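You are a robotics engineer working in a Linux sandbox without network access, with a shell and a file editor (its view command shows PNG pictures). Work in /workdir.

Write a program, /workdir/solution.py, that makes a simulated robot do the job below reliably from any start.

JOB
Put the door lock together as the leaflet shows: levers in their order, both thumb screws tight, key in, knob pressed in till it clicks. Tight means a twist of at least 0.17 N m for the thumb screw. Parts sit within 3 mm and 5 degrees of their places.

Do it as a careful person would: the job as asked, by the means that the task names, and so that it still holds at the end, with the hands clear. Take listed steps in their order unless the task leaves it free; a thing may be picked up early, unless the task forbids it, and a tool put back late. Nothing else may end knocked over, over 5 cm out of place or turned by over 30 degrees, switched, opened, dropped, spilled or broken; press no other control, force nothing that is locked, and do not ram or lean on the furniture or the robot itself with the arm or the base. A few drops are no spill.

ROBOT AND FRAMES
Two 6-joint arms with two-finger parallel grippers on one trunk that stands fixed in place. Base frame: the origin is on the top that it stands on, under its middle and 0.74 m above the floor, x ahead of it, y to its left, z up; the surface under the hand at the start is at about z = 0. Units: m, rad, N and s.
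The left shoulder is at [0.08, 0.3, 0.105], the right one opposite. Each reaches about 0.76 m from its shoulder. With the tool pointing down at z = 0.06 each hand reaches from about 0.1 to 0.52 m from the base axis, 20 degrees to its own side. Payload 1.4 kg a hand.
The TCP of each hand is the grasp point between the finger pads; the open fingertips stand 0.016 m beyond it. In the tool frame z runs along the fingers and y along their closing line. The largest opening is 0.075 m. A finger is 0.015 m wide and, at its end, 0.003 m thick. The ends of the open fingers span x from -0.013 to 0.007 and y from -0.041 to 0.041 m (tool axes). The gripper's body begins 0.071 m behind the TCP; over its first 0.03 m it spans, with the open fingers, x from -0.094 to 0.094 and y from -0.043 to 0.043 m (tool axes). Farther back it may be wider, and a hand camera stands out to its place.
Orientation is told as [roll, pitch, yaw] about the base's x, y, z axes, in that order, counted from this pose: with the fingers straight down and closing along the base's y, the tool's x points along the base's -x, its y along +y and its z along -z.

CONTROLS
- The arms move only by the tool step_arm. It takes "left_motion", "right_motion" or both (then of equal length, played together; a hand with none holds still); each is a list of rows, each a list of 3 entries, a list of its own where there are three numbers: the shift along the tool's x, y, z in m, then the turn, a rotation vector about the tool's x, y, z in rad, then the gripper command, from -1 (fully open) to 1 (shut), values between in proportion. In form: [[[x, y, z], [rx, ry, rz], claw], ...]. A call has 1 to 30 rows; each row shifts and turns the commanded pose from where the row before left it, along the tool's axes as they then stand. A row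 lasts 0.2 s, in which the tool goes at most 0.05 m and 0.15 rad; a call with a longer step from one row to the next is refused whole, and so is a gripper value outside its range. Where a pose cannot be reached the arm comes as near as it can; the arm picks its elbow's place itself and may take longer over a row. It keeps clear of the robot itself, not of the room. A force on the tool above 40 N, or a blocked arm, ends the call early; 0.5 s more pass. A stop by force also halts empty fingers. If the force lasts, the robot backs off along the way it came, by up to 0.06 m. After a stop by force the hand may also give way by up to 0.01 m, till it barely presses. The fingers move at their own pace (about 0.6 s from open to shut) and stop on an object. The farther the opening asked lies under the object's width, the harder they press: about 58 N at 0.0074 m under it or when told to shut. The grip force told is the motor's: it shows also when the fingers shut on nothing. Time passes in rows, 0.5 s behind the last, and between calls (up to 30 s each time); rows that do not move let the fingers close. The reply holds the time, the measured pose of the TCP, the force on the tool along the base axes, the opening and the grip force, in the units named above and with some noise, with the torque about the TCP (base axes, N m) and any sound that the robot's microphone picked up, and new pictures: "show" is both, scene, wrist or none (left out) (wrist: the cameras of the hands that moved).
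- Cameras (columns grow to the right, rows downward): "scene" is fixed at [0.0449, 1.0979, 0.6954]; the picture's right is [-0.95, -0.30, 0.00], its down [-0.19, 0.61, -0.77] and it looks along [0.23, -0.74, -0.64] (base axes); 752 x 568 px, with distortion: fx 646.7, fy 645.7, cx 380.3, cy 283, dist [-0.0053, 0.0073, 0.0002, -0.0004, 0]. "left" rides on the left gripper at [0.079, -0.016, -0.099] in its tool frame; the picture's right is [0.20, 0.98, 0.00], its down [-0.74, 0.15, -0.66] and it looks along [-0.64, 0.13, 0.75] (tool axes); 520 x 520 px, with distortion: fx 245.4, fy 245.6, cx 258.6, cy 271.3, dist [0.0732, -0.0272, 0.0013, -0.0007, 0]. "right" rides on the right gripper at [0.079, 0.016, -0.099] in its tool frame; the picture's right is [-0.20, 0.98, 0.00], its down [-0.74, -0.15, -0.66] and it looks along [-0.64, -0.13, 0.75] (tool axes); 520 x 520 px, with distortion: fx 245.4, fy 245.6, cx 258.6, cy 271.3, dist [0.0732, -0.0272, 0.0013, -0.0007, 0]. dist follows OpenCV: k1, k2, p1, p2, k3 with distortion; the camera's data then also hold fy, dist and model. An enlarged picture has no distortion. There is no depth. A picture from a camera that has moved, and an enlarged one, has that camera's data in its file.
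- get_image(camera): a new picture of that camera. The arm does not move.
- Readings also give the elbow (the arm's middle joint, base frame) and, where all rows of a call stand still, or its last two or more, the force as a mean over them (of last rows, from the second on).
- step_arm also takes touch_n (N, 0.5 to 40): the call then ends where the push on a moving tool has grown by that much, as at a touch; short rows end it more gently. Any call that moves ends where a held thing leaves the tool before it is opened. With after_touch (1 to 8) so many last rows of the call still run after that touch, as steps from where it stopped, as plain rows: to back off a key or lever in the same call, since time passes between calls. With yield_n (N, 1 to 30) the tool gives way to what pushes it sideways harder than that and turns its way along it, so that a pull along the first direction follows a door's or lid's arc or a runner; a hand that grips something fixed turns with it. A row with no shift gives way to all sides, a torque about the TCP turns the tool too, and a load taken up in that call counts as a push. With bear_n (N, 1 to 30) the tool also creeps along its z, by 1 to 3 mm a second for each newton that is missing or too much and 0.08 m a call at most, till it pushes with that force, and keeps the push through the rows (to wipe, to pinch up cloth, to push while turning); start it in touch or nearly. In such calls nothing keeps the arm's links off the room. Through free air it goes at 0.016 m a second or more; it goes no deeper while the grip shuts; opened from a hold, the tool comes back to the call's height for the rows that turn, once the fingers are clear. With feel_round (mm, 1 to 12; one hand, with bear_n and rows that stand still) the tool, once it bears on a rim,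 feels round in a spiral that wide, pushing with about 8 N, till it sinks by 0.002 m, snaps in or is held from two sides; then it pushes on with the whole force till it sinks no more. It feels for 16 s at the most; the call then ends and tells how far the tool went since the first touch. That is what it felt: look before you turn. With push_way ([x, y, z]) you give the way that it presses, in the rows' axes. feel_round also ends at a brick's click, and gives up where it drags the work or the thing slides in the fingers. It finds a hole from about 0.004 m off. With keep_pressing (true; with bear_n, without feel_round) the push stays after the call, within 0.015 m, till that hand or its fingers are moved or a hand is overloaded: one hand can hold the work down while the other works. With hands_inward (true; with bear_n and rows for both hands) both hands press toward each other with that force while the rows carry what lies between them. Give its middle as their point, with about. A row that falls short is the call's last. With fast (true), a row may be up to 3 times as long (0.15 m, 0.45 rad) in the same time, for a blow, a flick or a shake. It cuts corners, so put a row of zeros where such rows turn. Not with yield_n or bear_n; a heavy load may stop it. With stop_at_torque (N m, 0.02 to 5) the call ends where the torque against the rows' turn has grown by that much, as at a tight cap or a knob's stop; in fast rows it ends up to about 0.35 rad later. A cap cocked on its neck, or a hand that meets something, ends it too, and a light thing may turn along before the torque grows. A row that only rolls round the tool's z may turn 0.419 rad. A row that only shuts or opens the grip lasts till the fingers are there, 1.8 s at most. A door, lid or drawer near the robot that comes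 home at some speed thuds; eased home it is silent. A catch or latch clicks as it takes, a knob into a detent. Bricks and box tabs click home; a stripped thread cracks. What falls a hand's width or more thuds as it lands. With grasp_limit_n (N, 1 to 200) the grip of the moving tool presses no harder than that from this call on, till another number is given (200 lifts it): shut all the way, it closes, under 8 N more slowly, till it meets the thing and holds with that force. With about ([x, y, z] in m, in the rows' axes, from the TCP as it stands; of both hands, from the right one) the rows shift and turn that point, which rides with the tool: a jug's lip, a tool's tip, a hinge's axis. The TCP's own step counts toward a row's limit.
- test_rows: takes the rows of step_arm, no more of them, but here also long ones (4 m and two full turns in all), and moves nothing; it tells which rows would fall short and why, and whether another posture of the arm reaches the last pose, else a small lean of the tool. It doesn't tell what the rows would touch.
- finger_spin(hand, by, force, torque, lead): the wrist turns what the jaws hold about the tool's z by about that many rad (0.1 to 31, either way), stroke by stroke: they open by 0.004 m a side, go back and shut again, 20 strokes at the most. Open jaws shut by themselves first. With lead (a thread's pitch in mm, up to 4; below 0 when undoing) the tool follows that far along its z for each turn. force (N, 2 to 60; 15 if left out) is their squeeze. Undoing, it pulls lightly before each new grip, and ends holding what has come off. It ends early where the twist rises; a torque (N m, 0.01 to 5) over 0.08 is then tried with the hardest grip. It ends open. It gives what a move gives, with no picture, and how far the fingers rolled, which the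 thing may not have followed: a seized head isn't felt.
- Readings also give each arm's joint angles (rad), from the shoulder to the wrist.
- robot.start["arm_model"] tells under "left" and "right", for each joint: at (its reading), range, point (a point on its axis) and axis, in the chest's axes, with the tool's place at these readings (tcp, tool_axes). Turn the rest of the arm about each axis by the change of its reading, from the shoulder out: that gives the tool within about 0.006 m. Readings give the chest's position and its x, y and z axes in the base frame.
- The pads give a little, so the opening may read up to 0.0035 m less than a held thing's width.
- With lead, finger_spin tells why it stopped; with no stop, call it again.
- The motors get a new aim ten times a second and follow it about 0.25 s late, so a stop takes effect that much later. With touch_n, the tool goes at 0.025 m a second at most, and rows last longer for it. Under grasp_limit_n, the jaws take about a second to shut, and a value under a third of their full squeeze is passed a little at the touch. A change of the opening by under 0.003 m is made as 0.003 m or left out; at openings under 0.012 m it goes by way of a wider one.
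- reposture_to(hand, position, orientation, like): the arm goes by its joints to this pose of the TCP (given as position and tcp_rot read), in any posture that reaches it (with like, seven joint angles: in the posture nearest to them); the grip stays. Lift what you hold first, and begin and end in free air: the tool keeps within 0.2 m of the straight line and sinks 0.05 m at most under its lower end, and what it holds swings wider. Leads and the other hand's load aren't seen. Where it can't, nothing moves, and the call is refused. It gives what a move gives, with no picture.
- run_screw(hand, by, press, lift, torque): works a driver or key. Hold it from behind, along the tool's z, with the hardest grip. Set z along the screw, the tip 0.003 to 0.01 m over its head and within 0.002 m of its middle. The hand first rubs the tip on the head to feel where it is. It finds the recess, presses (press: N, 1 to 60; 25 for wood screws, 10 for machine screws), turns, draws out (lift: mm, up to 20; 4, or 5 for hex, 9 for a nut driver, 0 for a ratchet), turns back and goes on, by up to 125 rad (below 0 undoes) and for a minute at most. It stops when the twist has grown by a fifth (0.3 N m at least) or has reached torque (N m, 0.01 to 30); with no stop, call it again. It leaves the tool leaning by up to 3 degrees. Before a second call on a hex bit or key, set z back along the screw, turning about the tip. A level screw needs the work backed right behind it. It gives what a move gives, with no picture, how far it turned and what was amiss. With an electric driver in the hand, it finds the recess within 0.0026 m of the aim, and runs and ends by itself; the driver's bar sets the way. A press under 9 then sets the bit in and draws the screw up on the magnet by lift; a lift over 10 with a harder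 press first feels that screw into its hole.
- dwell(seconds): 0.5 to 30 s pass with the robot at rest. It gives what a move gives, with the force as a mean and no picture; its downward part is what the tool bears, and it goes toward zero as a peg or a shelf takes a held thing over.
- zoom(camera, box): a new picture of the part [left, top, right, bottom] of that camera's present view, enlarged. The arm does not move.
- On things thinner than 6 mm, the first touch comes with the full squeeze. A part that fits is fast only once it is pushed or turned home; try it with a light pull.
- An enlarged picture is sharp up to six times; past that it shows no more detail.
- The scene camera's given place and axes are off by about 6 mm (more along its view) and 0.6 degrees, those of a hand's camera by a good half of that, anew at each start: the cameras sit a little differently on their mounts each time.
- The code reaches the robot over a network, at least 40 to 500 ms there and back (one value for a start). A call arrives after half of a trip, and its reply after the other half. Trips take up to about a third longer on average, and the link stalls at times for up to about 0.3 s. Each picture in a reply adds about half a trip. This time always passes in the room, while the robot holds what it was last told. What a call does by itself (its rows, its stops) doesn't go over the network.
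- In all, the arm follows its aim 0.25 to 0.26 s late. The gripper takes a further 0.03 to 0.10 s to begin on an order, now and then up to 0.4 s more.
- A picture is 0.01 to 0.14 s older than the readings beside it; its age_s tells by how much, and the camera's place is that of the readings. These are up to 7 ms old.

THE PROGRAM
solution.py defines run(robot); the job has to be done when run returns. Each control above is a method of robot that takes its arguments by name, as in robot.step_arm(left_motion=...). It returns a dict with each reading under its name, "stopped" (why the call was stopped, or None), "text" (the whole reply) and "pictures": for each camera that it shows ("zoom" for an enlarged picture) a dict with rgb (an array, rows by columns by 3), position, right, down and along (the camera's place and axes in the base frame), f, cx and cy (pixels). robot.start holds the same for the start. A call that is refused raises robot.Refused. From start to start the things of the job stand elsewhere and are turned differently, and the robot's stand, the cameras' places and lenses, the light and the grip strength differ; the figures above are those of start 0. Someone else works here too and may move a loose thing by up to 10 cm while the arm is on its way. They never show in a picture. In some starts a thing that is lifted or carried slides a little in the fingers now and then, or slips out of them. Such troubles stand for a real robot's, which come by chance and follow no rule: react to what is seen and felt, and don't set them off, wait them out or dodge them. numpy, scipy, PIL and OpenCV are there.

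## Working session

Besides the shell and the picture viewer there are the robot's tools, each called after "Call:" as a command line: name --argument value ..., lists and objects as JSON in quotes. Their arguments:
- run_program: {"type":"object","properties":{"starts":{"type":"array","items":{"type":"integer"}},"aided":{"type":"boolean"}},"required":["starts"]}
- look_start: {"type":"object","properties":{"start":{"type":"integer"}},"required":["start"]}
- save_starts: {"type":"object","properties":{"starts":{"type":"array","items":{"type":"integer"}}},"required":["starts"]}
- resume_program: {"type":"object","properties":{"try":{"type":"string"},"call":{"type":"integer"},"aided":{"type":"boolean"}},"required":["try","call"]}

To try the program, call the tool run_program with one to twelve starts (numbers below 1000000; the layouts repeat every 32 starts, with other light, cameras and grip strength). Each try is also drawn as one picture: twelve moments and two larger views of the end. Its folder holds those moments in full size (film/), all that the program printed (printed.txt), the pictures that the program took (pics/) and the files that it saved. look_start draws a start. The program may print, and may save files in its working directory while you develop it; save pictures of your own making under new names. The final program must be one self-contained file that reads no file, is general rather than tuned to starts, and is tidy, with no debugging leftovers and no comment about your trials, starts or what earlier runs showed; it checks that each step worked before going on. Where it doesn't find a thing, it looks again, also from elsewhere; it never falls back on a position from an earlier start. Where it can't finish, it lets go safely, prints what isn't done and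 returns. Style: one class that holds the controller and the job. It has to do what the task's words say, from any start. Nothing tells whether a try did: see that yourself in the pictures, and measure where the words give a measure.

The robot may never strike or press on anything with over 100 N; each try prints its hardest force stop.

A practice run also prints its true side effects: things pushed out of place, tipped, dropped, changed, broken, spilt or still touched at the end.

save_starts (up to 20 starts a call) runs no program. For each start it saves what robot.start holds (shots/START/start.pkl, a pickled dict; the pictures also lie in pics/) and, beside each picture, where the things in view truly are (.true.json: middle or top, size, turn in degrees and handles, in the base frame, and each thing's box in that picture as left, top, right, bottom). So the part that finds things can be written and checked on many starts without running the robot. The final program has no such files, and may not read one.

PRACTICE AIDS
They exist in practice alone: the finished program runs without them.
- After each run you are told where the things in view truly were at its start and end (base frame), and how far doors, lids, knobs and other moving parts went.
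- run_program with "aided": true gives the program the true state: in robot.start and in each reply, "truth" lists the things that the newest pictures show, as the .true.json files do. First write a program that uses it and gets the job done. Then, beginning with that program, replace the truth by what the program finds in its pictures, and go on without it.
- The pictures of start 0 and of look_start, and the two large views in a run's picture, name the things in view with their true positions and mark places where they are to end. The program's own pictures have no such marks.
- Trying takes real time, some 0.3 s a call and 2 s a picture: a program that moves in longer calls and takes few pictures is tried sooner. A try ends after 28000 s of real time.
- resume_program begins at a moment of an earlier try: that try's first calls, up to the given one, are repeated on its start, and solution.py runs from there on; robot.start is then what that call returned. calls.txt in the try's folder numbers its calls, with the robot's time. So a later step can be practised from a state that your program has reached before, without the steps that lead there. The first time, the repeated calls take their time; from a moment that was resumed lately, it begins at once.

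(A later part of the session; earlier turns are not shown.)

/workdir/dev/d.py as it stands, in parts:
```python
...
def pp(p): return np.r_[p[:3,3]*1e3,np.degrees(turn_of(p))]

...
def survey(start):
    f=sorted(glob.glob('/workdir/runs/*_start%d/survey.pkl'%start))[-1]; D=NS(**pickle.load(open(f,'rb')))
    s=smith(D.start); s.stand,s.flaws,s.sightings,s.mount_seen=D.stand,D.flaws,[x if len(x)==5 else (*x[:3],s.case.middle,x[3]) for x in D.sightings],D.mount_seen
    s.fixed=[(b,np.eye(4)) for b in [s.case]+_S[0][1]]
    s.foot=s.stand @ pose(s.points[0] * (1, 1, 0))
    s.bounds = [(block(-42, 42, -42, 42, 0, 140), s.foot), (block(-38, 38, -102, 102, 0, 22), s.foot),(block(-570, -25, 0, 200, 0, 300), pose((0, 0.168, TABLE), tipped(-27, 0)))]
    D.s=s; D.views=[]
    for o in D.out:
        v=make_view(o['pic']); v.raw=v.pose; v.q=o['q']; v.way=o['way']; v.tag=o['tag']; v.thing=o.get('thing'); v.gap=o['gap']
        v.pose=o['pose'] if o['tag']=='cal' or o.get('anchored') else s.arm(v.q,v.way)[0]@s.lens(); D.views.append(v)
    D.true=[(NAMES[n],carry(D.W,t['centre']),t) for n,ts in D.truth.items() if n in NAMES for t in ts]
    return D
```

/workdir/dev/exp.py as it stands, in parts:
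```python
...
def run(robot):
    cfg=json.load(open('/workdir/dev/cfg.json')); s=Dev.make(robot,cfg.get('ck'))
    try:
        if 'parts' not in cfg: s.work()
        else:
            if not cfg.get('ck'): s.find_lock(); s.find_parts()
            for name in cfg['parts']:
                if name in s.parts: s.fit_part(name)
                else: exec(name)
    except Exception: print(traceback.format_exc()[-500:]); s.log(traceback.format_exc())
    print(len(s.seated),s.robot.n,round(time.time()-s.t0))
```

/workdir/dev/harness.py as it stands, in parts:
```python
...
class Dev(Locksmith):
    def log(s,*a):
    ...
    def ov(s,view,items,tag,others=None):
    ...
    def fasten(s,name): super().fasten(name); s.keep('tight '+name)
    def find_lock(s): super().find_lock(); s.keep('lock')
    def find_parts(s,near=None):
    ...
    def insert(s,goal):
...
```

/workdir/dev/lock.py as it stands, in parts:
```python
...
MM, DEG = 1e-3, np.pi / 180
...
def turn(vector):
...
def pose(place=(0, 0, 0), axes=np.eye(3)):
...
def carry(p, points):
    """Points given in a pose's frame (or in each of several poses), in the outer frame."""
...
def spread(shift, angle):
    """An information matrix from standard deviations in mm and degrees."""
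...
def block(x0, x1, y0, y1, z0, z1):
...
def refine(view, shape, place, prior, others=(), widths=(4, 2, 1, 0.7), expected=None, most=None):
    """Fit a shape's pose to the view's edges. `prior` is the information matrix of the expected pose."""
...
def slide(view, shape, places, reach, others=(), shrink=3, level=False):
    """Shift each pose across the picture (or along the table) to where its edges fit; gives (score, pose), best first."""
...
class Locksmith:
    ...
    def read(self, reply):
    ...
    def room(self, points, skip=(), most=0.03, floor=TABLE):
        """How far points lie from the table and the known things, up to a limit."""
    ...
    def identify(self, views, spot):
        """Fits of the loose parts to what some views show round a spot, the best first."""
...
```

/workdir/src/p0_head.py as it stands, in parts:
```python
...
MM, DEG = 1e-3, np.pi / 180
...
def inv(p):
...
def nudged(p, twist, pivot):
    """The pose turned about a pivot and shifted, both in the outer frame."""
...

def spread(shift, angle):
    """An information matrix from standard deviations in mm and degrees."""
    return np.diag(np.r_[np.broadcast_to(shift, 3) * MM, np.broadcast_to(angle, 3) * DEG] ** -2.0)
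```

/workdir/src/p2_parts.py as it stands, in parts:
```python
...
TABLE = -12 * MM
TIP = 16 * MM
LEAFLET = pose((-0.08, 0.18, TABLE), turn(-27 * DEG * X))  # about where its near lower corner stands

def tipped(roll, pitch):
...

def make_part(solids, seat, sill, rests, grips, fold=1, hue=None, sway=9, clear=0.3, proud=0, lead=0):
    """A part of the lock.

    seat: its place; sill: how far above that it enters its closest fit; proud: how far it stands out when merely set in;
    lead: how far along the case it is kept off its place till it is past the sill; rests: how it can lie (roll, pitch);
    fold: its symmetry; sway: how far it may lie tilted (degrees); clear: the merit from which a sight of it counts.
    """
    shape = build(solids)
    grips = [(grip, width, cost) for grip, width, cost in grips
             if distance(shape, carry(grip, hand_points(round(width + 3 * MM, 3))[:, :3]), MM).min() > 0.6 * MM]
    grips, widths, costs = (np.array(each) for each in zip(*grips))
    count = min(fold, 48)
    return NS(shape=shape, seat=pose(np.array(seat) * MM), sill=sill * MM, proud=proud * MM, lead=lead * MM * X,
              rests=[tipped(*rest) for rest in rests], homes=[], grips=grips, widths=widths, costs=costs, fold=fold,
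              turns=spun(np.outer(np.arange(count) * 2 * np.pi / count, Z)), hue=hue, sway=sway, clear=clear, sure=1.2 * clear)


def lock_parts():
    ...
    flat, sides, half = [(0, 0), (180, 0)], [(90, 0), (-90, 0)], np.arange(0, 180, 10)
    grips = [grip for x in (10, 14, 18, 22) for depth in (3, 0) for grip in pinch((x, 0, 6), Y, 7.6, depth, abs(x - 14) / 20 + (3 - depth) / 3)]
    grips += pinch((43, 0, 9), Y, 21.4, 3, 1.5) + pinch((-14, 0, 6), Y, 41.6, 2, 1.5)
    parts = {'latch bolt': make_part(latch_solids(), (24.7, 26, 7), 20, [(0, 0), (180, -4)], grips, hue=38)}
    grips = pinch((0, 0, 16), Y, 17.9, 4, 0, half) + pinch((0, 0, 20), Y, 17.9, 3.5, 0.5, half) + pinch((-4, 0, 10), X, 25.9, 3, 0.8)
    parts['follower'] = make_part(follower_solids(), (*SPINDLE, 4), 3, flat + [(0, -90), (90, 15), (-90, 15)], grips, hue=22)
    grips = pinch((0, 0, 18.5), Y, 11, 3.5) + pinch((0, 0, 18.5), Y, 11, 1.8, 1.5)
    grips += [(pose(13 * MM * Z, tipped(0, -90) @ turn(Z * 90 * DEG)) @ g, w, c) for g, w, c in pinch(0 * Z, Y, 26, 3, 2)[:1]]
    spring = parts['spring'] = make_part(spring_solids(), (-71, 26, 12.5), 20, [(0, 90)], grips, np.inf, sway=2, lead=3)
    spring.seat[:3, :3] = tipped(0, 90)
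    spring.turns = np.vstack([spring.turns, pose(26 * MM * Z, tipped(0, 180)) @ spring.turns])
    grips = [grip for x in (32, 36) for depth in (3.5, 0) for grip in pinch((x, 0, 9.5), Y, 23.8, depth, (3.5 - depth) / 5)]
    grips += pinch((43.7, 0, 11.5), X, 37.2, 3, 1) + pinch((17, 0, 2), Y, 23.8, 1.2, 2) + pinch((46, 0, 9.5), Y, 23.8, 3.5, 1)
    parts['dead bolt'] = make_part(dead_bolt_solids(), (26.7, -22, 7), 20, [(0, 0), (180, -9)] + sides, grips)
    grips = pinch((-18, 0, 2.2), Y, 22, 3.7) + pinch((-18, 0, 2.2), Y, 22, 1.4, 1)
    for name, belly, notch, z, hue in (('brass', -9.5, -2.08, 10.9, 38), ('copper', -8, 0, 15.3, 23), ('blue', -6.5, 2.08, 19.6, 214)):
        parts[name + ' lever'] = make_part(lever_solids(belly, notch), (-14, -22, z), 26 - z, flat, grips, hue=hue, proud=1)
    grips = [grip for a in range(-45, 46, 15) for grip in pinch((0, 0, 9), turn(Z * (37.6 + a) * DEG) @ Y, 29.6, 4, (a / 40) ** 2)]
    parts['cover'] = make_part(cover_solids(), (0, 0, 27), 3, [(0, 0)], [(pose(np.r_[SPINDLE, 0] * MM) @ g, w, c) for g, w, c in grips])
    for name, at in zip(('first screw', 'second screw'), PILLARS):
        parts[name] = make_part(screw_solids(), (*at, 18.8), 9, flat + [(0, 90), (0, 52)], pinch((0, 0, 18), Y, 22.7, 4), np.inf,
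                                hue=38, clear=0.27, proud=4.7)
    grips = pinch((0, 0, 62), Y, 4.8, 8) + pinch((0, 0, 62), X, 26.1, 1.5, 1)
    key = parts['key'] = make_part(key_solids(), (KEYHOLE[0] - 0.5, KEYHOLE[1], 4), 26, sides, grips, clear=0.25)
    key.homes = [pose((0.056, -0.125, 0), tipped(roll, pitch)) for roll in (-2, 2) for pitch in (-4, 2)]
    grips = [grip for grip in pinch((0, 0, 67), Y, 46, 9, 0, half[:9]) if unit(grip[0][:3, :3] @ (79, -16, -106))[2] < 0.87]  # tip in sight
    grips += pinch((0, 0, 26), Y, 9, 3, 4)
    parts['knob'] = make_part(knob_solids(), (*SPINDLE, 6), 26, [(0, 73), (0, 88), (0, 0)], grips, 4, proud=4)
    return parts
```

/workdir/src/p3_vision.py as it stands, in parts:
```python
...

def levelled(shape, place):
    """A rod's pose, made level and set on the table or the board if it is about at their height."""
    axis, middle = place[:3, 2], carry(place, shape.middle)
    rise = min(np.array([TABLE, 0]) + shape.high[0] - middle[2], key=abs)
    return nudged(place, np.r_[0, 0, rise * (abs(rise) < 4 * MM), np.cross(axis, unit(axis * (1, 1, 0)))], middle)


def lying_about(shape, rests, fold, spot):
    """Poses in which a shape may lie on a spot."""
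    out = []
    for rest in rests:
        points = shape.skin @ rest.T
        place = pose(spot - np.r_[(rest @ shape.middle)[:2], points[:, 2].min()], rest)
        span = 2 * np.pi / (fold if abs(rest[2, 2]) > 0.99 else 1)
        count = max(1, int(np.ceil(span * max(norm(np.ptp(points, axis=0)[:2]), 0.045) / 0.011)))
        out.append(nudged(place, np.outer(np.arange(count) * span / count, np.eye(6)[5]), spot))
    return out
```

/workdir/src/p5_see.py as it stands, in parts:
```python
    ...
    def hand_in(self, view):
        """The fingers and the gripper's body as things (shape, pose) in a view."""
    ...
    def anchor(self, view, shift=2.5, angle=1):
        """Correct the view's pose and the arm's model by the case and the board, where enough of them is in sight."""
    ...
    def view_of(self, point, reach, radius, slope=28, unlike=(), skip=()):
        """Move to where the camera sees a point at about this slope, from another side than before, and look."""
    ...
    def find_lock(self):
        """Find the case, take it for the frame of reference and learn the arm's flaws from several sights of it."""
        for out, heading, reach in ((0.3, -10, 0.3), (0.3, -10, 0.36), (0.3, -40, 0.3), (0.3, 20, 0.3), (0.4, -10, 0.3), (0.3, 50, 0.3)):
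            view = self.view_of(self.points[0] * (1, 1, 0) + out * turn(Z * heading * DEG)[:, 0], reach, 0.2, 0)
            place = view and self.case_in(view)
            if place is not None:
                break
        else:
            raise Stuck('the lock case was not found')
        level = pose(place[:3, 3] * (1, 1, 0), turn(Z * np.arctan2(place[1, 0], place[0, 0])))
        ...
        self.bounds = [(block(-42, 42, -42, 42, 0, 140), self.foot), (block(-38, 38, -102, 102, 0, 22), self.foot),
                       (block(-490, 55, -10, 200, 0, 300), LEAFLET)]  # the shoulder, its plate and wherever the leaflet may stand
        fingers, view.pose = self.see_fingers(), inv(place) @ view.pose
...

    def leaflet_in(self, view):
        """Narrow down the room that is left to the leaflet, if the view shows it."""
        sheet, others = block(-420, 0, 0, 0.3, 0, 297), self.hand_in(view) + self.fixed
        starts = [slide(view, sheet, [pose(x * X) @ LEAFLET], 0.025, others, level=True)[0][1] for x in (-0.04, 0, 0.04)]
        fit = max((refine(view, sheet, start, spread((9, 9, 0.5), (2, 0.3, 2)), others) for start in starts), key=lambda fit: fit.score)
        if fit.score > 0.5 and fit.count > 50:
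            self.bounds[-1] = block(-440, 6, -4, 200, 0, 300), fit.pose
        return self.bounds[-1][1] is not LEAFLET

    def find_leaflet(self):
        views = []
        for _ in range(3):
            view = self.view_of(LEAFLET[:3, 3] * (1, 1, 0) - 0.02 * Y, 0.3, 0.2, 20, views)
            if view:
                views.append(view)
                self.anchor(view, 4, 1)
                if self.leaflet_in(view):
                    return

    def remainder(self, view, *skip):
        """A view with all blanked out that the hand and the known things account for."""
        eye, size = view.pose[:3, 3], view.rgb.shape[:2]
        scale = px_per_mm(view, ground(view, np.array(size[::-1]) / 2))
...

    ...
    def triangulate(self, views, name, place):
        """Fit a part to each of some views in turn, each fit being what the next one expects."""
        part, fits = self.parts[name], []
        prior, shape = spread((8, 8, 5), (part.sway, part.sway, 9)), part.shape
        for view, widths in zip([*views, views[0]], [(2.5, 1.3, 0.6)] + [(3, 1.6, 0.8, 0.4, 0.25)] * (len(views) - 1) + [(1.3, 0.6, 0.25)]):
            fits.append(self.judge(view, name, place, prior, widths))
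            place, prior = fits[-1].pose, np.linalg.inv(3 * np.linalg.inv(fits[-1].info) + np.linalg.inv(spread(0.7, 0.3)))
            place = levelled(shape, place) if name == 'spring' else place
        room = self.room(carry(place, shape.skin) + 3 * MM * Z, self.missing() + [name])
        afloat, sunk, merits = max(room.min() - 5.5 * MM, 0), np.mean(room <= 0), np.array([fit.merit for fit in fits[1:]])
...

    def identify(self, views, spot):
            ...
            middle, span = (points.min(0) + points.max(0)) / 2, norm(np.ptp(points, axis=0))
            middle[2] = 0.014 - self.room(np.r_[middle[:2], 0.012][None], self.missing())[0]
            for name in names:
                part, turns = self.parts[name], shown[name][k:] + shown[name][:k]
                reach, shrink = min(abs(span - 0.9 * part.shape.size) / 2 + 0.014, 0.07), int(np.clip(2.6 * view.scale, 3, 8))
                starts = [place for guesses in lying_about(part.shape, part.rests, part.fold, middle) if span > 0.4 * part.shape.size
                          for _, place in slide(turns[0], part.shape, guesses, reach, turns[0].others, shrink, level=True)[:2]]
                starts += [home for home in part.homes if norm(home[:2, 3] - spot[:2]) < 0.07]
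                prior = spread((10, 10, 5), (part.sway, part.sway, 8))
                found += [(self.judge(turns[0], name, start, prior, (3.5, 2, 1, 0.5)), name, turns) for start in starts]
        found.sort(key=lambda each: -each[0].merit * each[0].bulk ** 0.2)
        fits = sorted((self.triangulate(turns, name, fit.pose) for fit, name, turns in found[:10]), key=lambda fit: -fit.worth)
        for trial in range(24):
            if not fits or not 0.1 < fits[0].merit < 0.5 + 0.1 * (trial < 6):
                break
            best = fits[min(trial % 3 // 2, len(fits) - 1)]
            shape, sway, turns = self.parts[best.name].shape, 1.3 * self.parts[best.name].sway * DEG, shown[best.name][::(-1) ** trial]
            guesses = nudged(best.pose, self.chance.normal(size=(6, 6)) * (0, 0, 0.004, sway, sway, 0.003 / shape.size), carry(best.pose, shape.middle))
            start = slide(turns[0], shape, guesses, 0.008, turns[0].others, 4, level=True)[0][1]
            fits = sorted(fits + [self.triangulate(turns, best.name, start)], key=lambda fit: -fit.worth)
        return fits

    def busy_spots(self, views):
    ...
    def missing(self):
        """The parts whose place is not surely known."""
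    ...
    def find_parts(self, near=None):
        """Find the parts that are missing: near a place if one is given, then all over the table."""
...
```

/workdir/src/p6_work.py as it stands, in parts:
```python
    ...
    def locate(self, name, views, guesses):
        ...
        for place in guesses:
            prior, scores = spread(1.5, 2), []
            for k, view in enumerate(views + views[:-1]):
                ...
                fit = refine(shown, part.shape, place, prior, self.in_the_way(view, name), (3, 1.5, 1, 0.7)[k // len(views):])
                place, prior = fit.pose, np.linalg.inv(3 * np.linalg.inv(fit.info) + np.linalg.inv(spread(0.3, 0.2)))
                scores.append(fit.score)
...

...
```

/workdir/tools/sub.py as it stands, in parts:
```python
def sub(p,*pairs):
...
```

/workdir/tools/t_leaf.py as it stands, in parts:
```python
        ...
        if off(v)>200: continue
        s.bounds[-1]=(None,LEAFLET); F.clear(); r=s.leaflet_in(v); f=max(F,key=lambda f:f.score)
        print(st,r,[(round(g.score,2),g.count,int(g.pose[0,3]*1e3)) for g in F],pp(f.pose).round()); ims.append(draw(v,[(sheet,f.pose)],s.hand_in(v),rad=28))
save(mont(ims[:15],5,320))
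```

View /workdir/view/m.jpg

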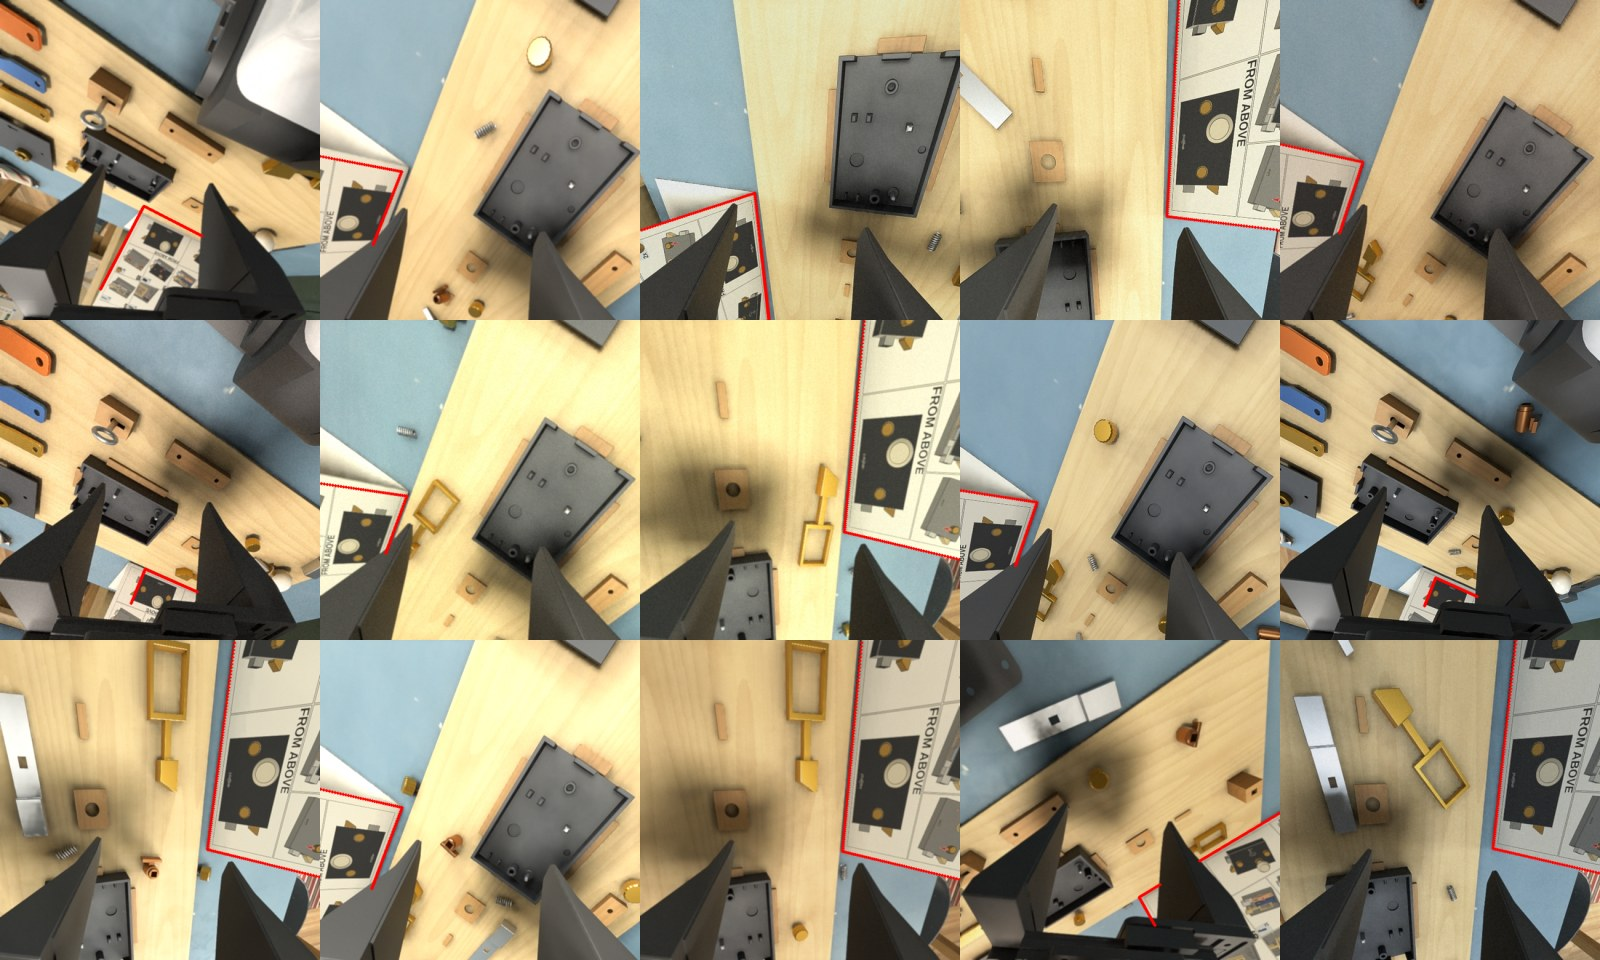

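```bash
cd /workdir && python - <<'EOF'
import sys; sys.path.insert(0,'tools')
from sub import sub
s=open('src/p5_see.py').read(); a=s.index("    def leaflet_in"); b=s.index("    def remainder")
s=s[:a]+'''    def leaflet_in(self, view):
        """The pose of the leaflet's corner in a view, or None. Of like fits the outermost counts, not a printed line."""
        sheet, others = block(-420, 0, 0, 0.3, 0, 297), self.hand_in(view) + self.fixed
        starts = [slide(view, sheet, [pose(x * X) @ LEAFLET], 0.012, others, level=True)[0][1] for x in np.arange(-0.06, 0.06, 0.012)]
        fits = [refine(view, sheet, start, spread((9, 9, 0.5), (1, 0.3, 1.5)), others) for start in starts]
        return max((fit.pose for fit in fits if fit.score > max(0.62, 0.85 * max(each.score for each in fits)) and fit.count > 170),
                   key=lambda place: place[0, 3], default=None)

    def find_leaflet(self):
        """Narrow down the room that is left to the leaflet."""
        views = []
        for _ in range(3):
            view = self.view_of(LEAFLET[:3, 3] * (1, 1, 0) - 0.03 * Y, 0.32, 0.2, 10, views)
            if view:
                views.append(view)
                self.anchor(view, 4, 1)
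                place = self.leaflet_in(view)
                if place is not None:
                    self.bounds[-1] = block(-440, 10, -5, 200, -5, 300), place
                    return

'''+s[b:]
open('src/p5_see.py','w').write(s)
sub('src/p2_parts.py',"pose((-0.08, 0.18, TABLE), turn(-27 * DEG * X))","pose((-0.08, 0.18, -0.009), turn(-29 * DEG * X))")
sub('src/p5_see.py',"block(-490, 55, -10, 200, 0, 300)","block(-490, 55, -10, 200, -5, 300)")
sub('tools/t_leaf.py',"f=max(F,key=lambda f:f.score)\n","f=NS(pose=r)\n        if r is None: print(st,None,max((round(g.score,2),g.count) for g in F)); continue\n","print(st,r,[(round(g.score,2),g.count,int(g.pose[0,3]*1e3)) for g in F],","print(st,")
sub('dev/d.py',"(block(-570, -25, 0, 200, 0, 300), pose((0, 0.168, TABLE), tipped(-27, 0)))","(block(-440, 10, -5, 200, -5, 300), pose(-.01*X)@LEAFLET)")
sub('dev/harness.py',"    def find_lock(s):","    def find_leaflet(s): super().find_leaflet(); s.log('LEAFLET',pp(s.bounds[-1][1]),s.bounds[-1][1] is not LEAFLET); s.ov(s.v,[s.bounds[-1]],'leaflet')\n    def find_lock(s):")
sub('dev/exp.py',"s.find_lock(); s.find_parts()","s.find_lock(); s.find_leaflet(); s.find_parts()")
EOF
python tools/mk.py exp; python tools/t_leaf.py; python tools/t_id.py 32 49 follower screw; cp view/m.jpg view/m1.jpg;  python tools/t_id.py 33 42 45 key spring
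```

```text
0 None (0.69, 156)
0 None (0.72, 141)
3 [-84. 175.  -8. -31.   1.  -2.]
3 [-83. 176.  -9. -29.   0.  -2.]
4 None (0.77, 163)
4 [ -3. 179.  -9. -29.  -0.   0.]
10 None (0.76, 159)
10 [-90. 175.  -9. -29.  -0.   0.]
13 None (0.8, 159)
13 [-45. 179.  -9. -29.   0.  -0.]
17 [-12. 170.  -9. -29.  -0.   0.]
17 [-93. 184.  -8. -31.   0.  -1.]
20 [-90. 175.  -8. -29.  -0.   0.]
20 None (0.54, 77)
30 [-84. 194.  -9. -29.  -0.   0.]
33 [-89. 175.  -8. -29.  -0.   0.]
33 [-92. 174.  -8. -30.   0.   0.]
62 [-83. 193.  -9. -29.  -0.   0.]
62 [-85. 192.  -8. -31.   0.   1.]
(32, 'follower', 'BAD') ('follower', np.float64(0.29), 'first screw', np.float64(0.14), array([-3., -6.,  4.]), 0, -178)
(49, 'first screw', 'BAD') ('first screw', np.float64(0.21), 'key', np.float64(0.11), array([ 1.,  4., -1.]), -22, -137)
follower 1 merit [0.58 0.58] next [0.07 0.07] err [0.6 1.4 0.5] tilt 0 hue  t 6
first screw 3 merit [0.39 0.5 ] next [0.16 0.41] err [0.5 1.3 0.7] tilt 1 hue  t 4
(33, 'spring', 'BAD') ('first screw', np.float64(0.09), 'follower', np.float64(0.06), array([-1., -7.,  9.]), -7, 129)
(42, 'key', 'BAD') ('blue lever', np.float64(0.32), 'key', np.float64(0.24), array([134.,  50., -27.]), -4, 0)
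(45, 'key', 'BAD') ('copper lever', np.float64(0.28), 'key', np.float64(0.29), array([135.,  -5., -27.]), 176, 0)
spring 2 merit [0.27 0.27] next [0.28 0.32] err [0.5 1.1 0.5] tilt 0 hue  t 2
key 1 merit [0.32 0.32] next [0.16 0.16] err [2.2 1.8 0.7] tilt 2 hue  t 6
```

```bash
cd /workdir && python - <<'EOF'
import cv2,numpy as np
a,b=cv2.imread('view/m1.jpg'),cv2.imread('view/m.jpg'); w=max(a.shape[1],b.shape[1])
cv2.imwrite('view/m2.jpg',np.vstack([np.pad(x,((0,0),(0,w-x.shape[1]),(0,0))) for x in (a,b)]))
EOF
```

```text
(no output)
```

View /workdir/view/m2.jpg

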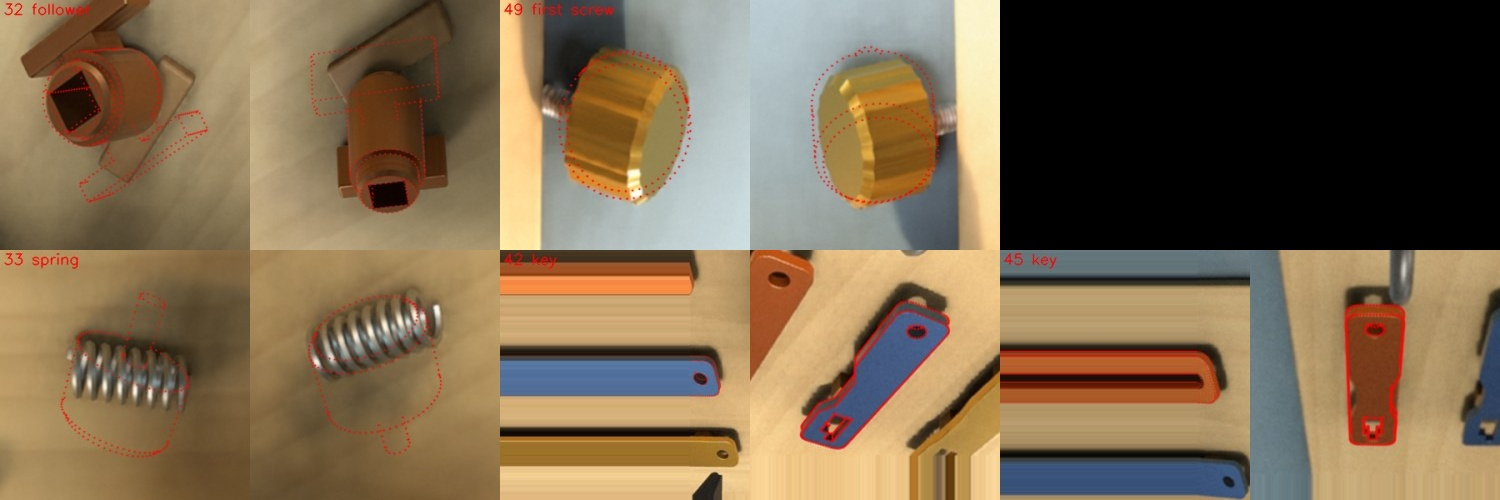

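```bash
cd /workdir && cat > tools/t_one.py <<'EOF'
import sys; sys.path.insert(0,'/workdir/dev')
from d import *
st=int(sys.argv[1]); D=survey(st); s=D.s; V=[v for v in D.views if v.tag=='close' and sys.argv[2] in v.thing['name']][int(sys.argv[3])*2:][:2]; c=carry(D.W,V[0].thing['centre']); s.gap=V[0].gap; print(c*1e3,V[0].thing)
J=Locksmith.judge; T=Locksmith.triangulate
def judge(self,view,name,place,prior,widths):
    f=J(self,view,name,place,prior,widths)
    if sys.argv[2] in name and widths[0]==3.5: sh=self.parts[name].shape; print(' J',(carry(place,sh.middle)*1e3).round(),place[:3,2].round(2),'->',(carry(f.pose,sh.middle)*1e3).round(),f.pose[:3,2].round(2),'%.2f %.2f'%(f.score,f.merit))
    return f
def tri(self,views,name,place):
    f=T(self,views,name,place); sh=self.parts[name].shape
    print('T',name,(carry(f.pose,sh.middle)*1e3).round(),f.pose[:3,2].round(2),'%.2f'%f.merit,['%.2f/%.2f'%(g.score,g.merit) for g in f.fits]); return f
Locksmith.judge=judge; Locksmith.triangulate=tri
s.identify(V,np.r_[c[:2]+.004,.01])
EOF
python tools/t_one.py 33 spring 0 | head -20
```

```text
[-293.   -9.    6.] {'name': 'coil spring', 'centre': [0.371, 0.543, 0.018], 'size': [0.026, 0.011, 0.011], 'yaw': -99.0, 'tilt': 0, 'foot_top_z': [0.012, 0.023]}
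 J [-293.  -11.    7.] [ 0.97 -0.24  0.  ] -> [-295.  -14.   14.] [ 0.98 -0.17 -0.  ] 0.28 0.25
 J [-293.  -11.    7.] [-0.97  0.24  0.  ] -> [-295.  -14.   14.] [-0.98  0.17  0.  ] 0.28 0.25
 J [-293.   -9.    7.] [ 0.97 -0.24  0.  ] -> [-298.  -12.   -4.] [ 0.99 -0.17  0.01] 0.40 0.39
 J [-293.   -9.    7.] [-0.97  0.24  0.  ] -> [-298.  -12.   -4.] [-0.99  0.17 -0.01] 0.40 0.39
T spring [-301.  -14.  -11.] [-0.99  0.16 -0.  ] 0.00 ['0.11/0.08', '0.49/0.49']
T spring [-301.  -14.  -11.] [ 0.99 -0.16  0.  ] 0.00 ['0.11/0.08', '0.49/0.48']
T spring [-295.  -16.   18.] [ 0.99 -0.17 -0.  ] 0.08 ['0.18/0.15', '0.33/0.29']
T spring [-295.  -16.   18.] [-0.99  0.17  0.  ] 0.08 ['0.18/0.15', '0.32/0.29']
T first screw [-294.   -1.   -2.] [-0.04 -0.49  0.87] 0.07 ['0.15/0.09', '0.19/0.12']
T follower [-294.   -7.   -6.] [-0.01 -0.39  0.92] 0.04 ['0.14/0.12', '0.15/0.14']
T follower [-295.  -17.   -3.] [ 0.   -0.34 -0.94] 0.06 ['0.12/0.10', '0.15/0.13']
T follower [-295.  -13.    7.] [-0.04 -0.42  0.9 ] 0.06 ['0.07/0.05', '0.17/0.15']
T first screw [-294.  -16.   15.] [0.34 0.93 0.12] 0.09 ['0.13/0.09', '0.19/0.14']
T follower [-301.  -17.    1.] [-0.46 -0.87 -0.18] 0.05 ['0.07/0.04', '0.18/0.17']
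```

```bash
cd /workdir && python - <<'EOF'
import sys; sys.path.insert(0,'tools')
from sub import sub
sub('src/p0_head.py','''def spread(shift, angle):
    """An information matrix from standard deviations in mm and degrees."""
    return np.diag(np.r_[np.broadcast_to(shift, 3) * MM, np.broadcast_to(angle, 3) * DEG] ** -2.0)
''','''def spread(shift, angle, most=np.inf):
    """An information matrix from standard deviations in mm and degrees, each up to a limit."""
    return np.diag(np.minimum(np.r_[np.broadcast_to(shift, 3) * MM, np.broadcast_to(angle, 3) * DEG], most) ** -2.0)


def loosened(info, doubt):
    """What a fit tells about the same pose in another view, given the doubt between the views."""
    return np.linalg.inv(3 * np.linalg.inv(info) + np.linalg.inv(doubt))
''')
s=open('src/p3_vision.py').read(); a=s.index("def levelled"); b=s.index("def lying_about"); open('src/p3_vision.py','w').write(s[:a]+s[b:])
sub('src/p2_parts.py',"hue=None, sway=9, clear=0.3","hue=None, level=False, clear=0.3",
"sway: how far it may lie tilted (degrees); clear","level: its edges do not tell its height and tilt; clear",
"sway=sway, clear","sway=np.array([1, 1, 1e-4, 0.005, 0.005, 1]) ** level, clear",
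"sway=2, lead=3","level=True, clear=0.19, lead=3",
"flat + [(0, 90), (0, 52)]","flat + [(0, 90), (0, 70), (0, 52)]")
sub('src/p5_see.py',
"prior, shape = spread((8, 8, 5), (part.sway, part.sway, 9)), part.shape","prior, shape = spread((8, 8, 5), 9, part.sway), part.shape",
"""np.linalg.inv(3 * np.linalg.inv(fits[-1].info) + np.linalg.inv(spread(0.7, 0.3)))
            place = levelled(shape, place) if name == 'spring' else place
""","""loosened(fits[-1].info, spread(0.7, 0.3, part.sway))
""",
"""            middle[2] = 0.014 - self.room(np.r_[middle[:2], 0.012][None], self.missing())[0]
""","""            spots = [np.r_[middle[:2], level] for level in self.levels(middle)]
""",
"""                starts = [place for guesses in lying_about(part.shape, part.rests, part.fold, middle) if span > 0.4 * part.shape.size
""","""                starts = [place for at in spots if span > 0.4 * part.shape.size for guesses in lying_about(part.shape, part.rests, part.fold, at)
""",
"prior = spread((10, 10, 5), (part.sway, part.sway, 8))","prior = spread((10, 10, 4), 9, part.sway)",
"""        fits = sorted((self.triangulate(turns, name, fit.pose) for fit, name, turns in found[:10]), key=lambda fit: -fit.worth)
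        for trial in range(24):
            if not fits or not 0.1 < fits[0].merit < 0.5 + 0.1 * (trial < 6):
                break
            best = fits[min(trial % 3 // 2, len(fits) - 1)]
            shape, sway, turns = self.parts[best.name].shape, 1.3 * self.parts[best.name].sway * DEG, shown[best.name][::(-1) ** trial]
            guesses = nudged(best.pose, self.chance.normal(size=(6, 6)) * (0, 0, 0.004, sway, sway, 0.003 / shape.size), carry(best.pose, shape.middle))
            start = slide(turns[0], shape, guesses, 0.008, turns[0].others, 4, level=True)[0][1]
            fits = sorted(fits + [self.triangulate(turns, best.name, start)], key=lambda fit: -fit.worth)
        return fits
""","""        fits = sorted((self.triangulate(turns, name, fit.pose) for fit, name, turns in found[:14]), key=lambda fit: -fit.worth)
        return self.polish(fits, shown) if fits else fits

    def polish(self, fits, shown):
        \"\"\"Try the best fits turned about and jostled, as long as they leave room for doubt.\"\"\"
        for trial, about in enumerate([2 * Z, Z, -Z, 2 * X, 2 * Y] + [0 * Z] * 24):
            if not 0.08 < fits[0].merit < 0.5 + 0.1 * (trial < 11):
                break
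            best = fits[min(trial % 3 // 2 * (trial > 4), len(fits) - 1)]
            part, turns = self.parts[best.name], shown[best.name][::(-1) ** trial]
            jolts = self.chance.normal(size=(6, 6)) * np.minimum((0, 0, 0.004, 0.2, 0.2, 0.003 / part.shape.size), part.sway)
            place = nudged(best.pose, np.r_[0 * Z, best.pose[:3, :3] @ about * np.pi / 2], carry(best.pose, part.shape.middle))
            guesses = nudged(place, jolts * (not about.any()), carry(place, part.shape.middle))
            start = slide(turns[0], part.shape, guesses, 0.01, turns[0].others, 4, level=True)[0][1]
            fits = sorted(fits + [self.triangulate(turns, best.name, start)], key=lambda fit: -fit.worth)
        return fits

    def levels(self, spot):
        \"\"\"The heights of the surfaces round a spot.\"\"\"
        heights, around = np.arange(46, -13, -1) * MM, spot * (1, 1, 0) + 0.008 * np.array([X, Y, -X, -Y])
        tops = heights[(self.room(around[:, None] + np.outer(heights - MM / 2, Z), self.missing()) <= 0).argmax(1)]
        return np.unique(np.r_[tops, min(tops.min(), 0)])
""",
"fit.count > 170),","fit.info[0, 0] > 4e6),")
sub('src/p6_work.py',"prior, scores = spread(1.5, 2), []","prior, scores = spread(1.5, 2, part.sway), []",
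"np.linalg.inv(3 * np.linalg.inv(fit.info) + np.linalg.inv(spread(0.3, 0.2)))","loosened(fit.info, spread(0.3, 0.2, part.sway))")
EOF
python tools/mk.py exp; python tools/t_leaf.py; time python tools/t_id.py
```

```text
0 [-82. 127.  -9. -29.   0.  -1.]
0 [-94. 174.  -8. -31.   0.  -0.]
3 [-84. 175.  -8. -31.   1.  -2.]
3 [-83. 176.  -9. -29.   0.  -2.]
4 [-84. 185.  -8. -30.  -0.   1.]
4 [-81. 180.  -9. -29.  -0.   0.]
10 [-91. 174.  -7. -31.   0.  -0.]
10 [-90. 175.  -9. -29.  -0.   0.]
13 [-119.  186.   -8.  -30.    0.   -0.]
13 [-45. 179.  -9. -29.   0.  -0.]
17 [-94. 185.  -8. -30.   0.  -1.]
17 [-93. 184.  -8. -31.   0.  -1.]
20 [-90. 175.  -8. -29.  -0.   0.]
20 None (0.54, 77)
30 [-84. 194.  -9. -29.  -0.   0.]
33 [-89. 175.  -8. -29.  -0.   0.]
33 [-92. 174.  -8. -30.   0.   0.]
62 [-83. 193.  -9. -29.  -0.   0.]
62 [-85. 192.  -8. -31.   0.   1.]
(42, 'key', 'BAD') ('blue lever', np.float64(0.32), 'key', np.float64(0.24), array([134.,  50., -27.]), -3, 0)
(49, 'first screw', 'BAD') ('first screw', np.float64(0.22), 'key', np.float64(0.1), array([-3.,  1.,  7.]), 101, 66)
(49, 'key', 'BAD') ('first screw', np.float64(0.49), 'key', np.float64(0.28), array([-47.,   1., -26.]), -4, -64)
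latch bolt 7 merit [0.45 0.55] next [0.25 0.3 ] err [2.4 0.6 2. ] tilt 1 hue  t 7
follower 7 merit [0.1  0.52] next [0.2 0.6] err [1.5 2.  5.4] tilt 0 hue  t 7
spring 7 merit [0.25 0.27] next [0.33 0.4 ] err [1.4 1.9 2.8] tilt 4 hue  t 3
dead bolt 7 merit [0.45 0.57] next [0.27 0.64] err [1.8 2.9 1.9] tilt 2 hue  t 6
brass lever 7 merit [0.47 0.54] next [0.7  0.95] err [1.  0.9 1.3] tilt 1 hue [40, 38, 38, 36, 40, 34, 42] t 8
copper lever 7 merit [0.47 0.53] next [0.71 0.73] err [1.4 0.9 1.4] tilt 1 hue [22, 24, 22, 22, 22, 22, 22] t 7
blue lever 7 merit [0.48 0.55] next [0.63 0.94] err [1.  1.5 0.9] tilt 1 hue [216, 212, 214, 214, 214, 216, 216] t 8
cover 7 merit [0.53 0.6 ] next [0.34 0.35] err [0.4 2.1 1.6] tilt 1 hue  t 6
key 5 merit [0.27 0.32] next [0.26 1.  ] err [2.2 1.8 1.1] tilt 3 hue  t 8
first screw 13 merit [0.35 0.43] next [0.1  0.44] err [1.4 1.3 2.2] tilt 1 hue  t 5
knob 7 merit [0.37 0.45] next [0.31 0.57] err [4.  3.6 1.6] tilt 2 hue  t 7
real	5m5.875s
user	9m6.084s
sys	0m1.718s
```

```bash
cd /workdir && for st in 45 49 62 42; do echo == $st; python tools/t_one.py $st follower 0 | grep -E "^\[|^T" | head -4 | cut -c1-200; done; python tools/t_one.py 49 screw 0 | head -1;  python tools/t_one.py 49 screw 1 | head -1; python tools/t_one.py 42 key 0 | grep -E "^\[|^T key" | head -5
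```

```text
== 45
[ -73. -197.   -2.] {'name': 'spindle follower', 'centre': [0.133, 0.323, 0.01], 'size': [0.026, 0.028, 0.028], 'yaw': -54.0, 'tilt': 90, 'foot_top_z': [-0.007, 0.028]}
T follower [ -73. -198.   -4.] [ 0.58 -0.81 -0.01] 0.09 ['0.06/0.05', '0.30/0.24']
T follower [ -73. -198.   -3.] [ 0.58 -0.82 -0.02] 0.10 ['0.06/0.05', '0.30/0.24']
T dead bolt [ -73. -195.    9.] [ 0.18 -0.92 -0.34] 0.05 ['0.01/0.01', '0.23/0.17']
== 49
[-82.  85.  14.] {'name': 'spindle follower', 'centre': [0.415, 0.332, 0.026], 'size': [0.026, 0.028, 0.028], 'yaw': -98.0, 'tilt': 0, 'foot_top_z': [0.012, 0.04]}
T follower [-83.  86.  14.] [-0.  0.  1.] 0.58 ['0.60/0.55', '0.69/0.68']
T follower [-83.  86.  14.] [-0.  0.  1.] 0.58 ['0.60/0.55', '0.69/0.68']
T follower [-83.  84.  12.] [-0.  0.  1.] 0.58 ['0.69/0.68', '0.60/0.55']
== 62
[-440.   23.    2.] {'name': 'spindle follower', 'centre': [0.353, 0.69, 0.014], 'size': [0.026, 0.028, 0.028], 'yaw': -131.0, 'tilt': 0, 'foot_top_z': [0.0, 0.028]}
T follower [-440.   23.    0.] [-0.01  0.    1.  ] 0.53 ['0.55/0.54', '0.60/0.58']
T follower [-440.   23.    0.] [-0.01  0.    1.  ] 0.53 ['0.55/0.54', '0.60/0.58']
T follower [-441.   23.    0.] [-0.  0.  1.] 0.53 ['0.60/0.57', '0.55/0.54']
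== 42
[-417.   80.    2.] {'name': 'spindle follower', 'centre': [0.41, 0.667, 0.014], 'size': [0.026, 0.028, 0.028], 'yaw': -51.0, 'tilt': 0, 'foot_top_z': [0.0, 0.028]}
T follower [-418.   78.   -3.] [-0.01 -0.    1.  ] 0.46 ['0.55/0.50', '0.56/0.51']
T follower [-418.   78.   -3.] [-0.01 -0.    1.  ] 0.46 ['0.55/0.50', '0.56/0.51']
T follower [-417.   79.   -3.] [-0.  0.  1.] 0.46 ['0.56/0.51', '0.55/0.50']
[-56. 176.  -3.] {'name': 'thumb screw', 'centre': [0.506, 0.306, 0.009], 'size': [0.023, 0.023, 0.025], 'yaw': 54.0, 'tilt': 49, 'foot_top_z': [-0.011, 0.03]}
[   5. -124.   13.] {'name': 'thumb screw', 'centre': [0.206, 0.245, 0.025], 'size': [0.023, 0.023, 0.025], 'yaw': 124.0, 'tilt': 0, 'foot_top_z': [0.012, 0.037]}
[  52. -125.   38.] {'name': 'door key', 'centre': [0.205, 0.198, 0.05], 'size': [0.029, 0.006, 0.075], 'yaw': -90.0, 'tilt': 4, 'foot_top_z': [0.011, 0.088]}
T key [  56. -123.   39.] [-0.19 -0.07  0.98] 0.24 ['0.31/0.23', '0.69/0.54']
T key [  56. -123.   39.] [-0.19 -0.07  0.98] 0.24 ['0.31/0.23', '0.71/0.55']
T key [  56. -123.   39.] [-0.19 -0.07  0.98] 0.24 ['0.31/0.23', '0.69/0.54']
```

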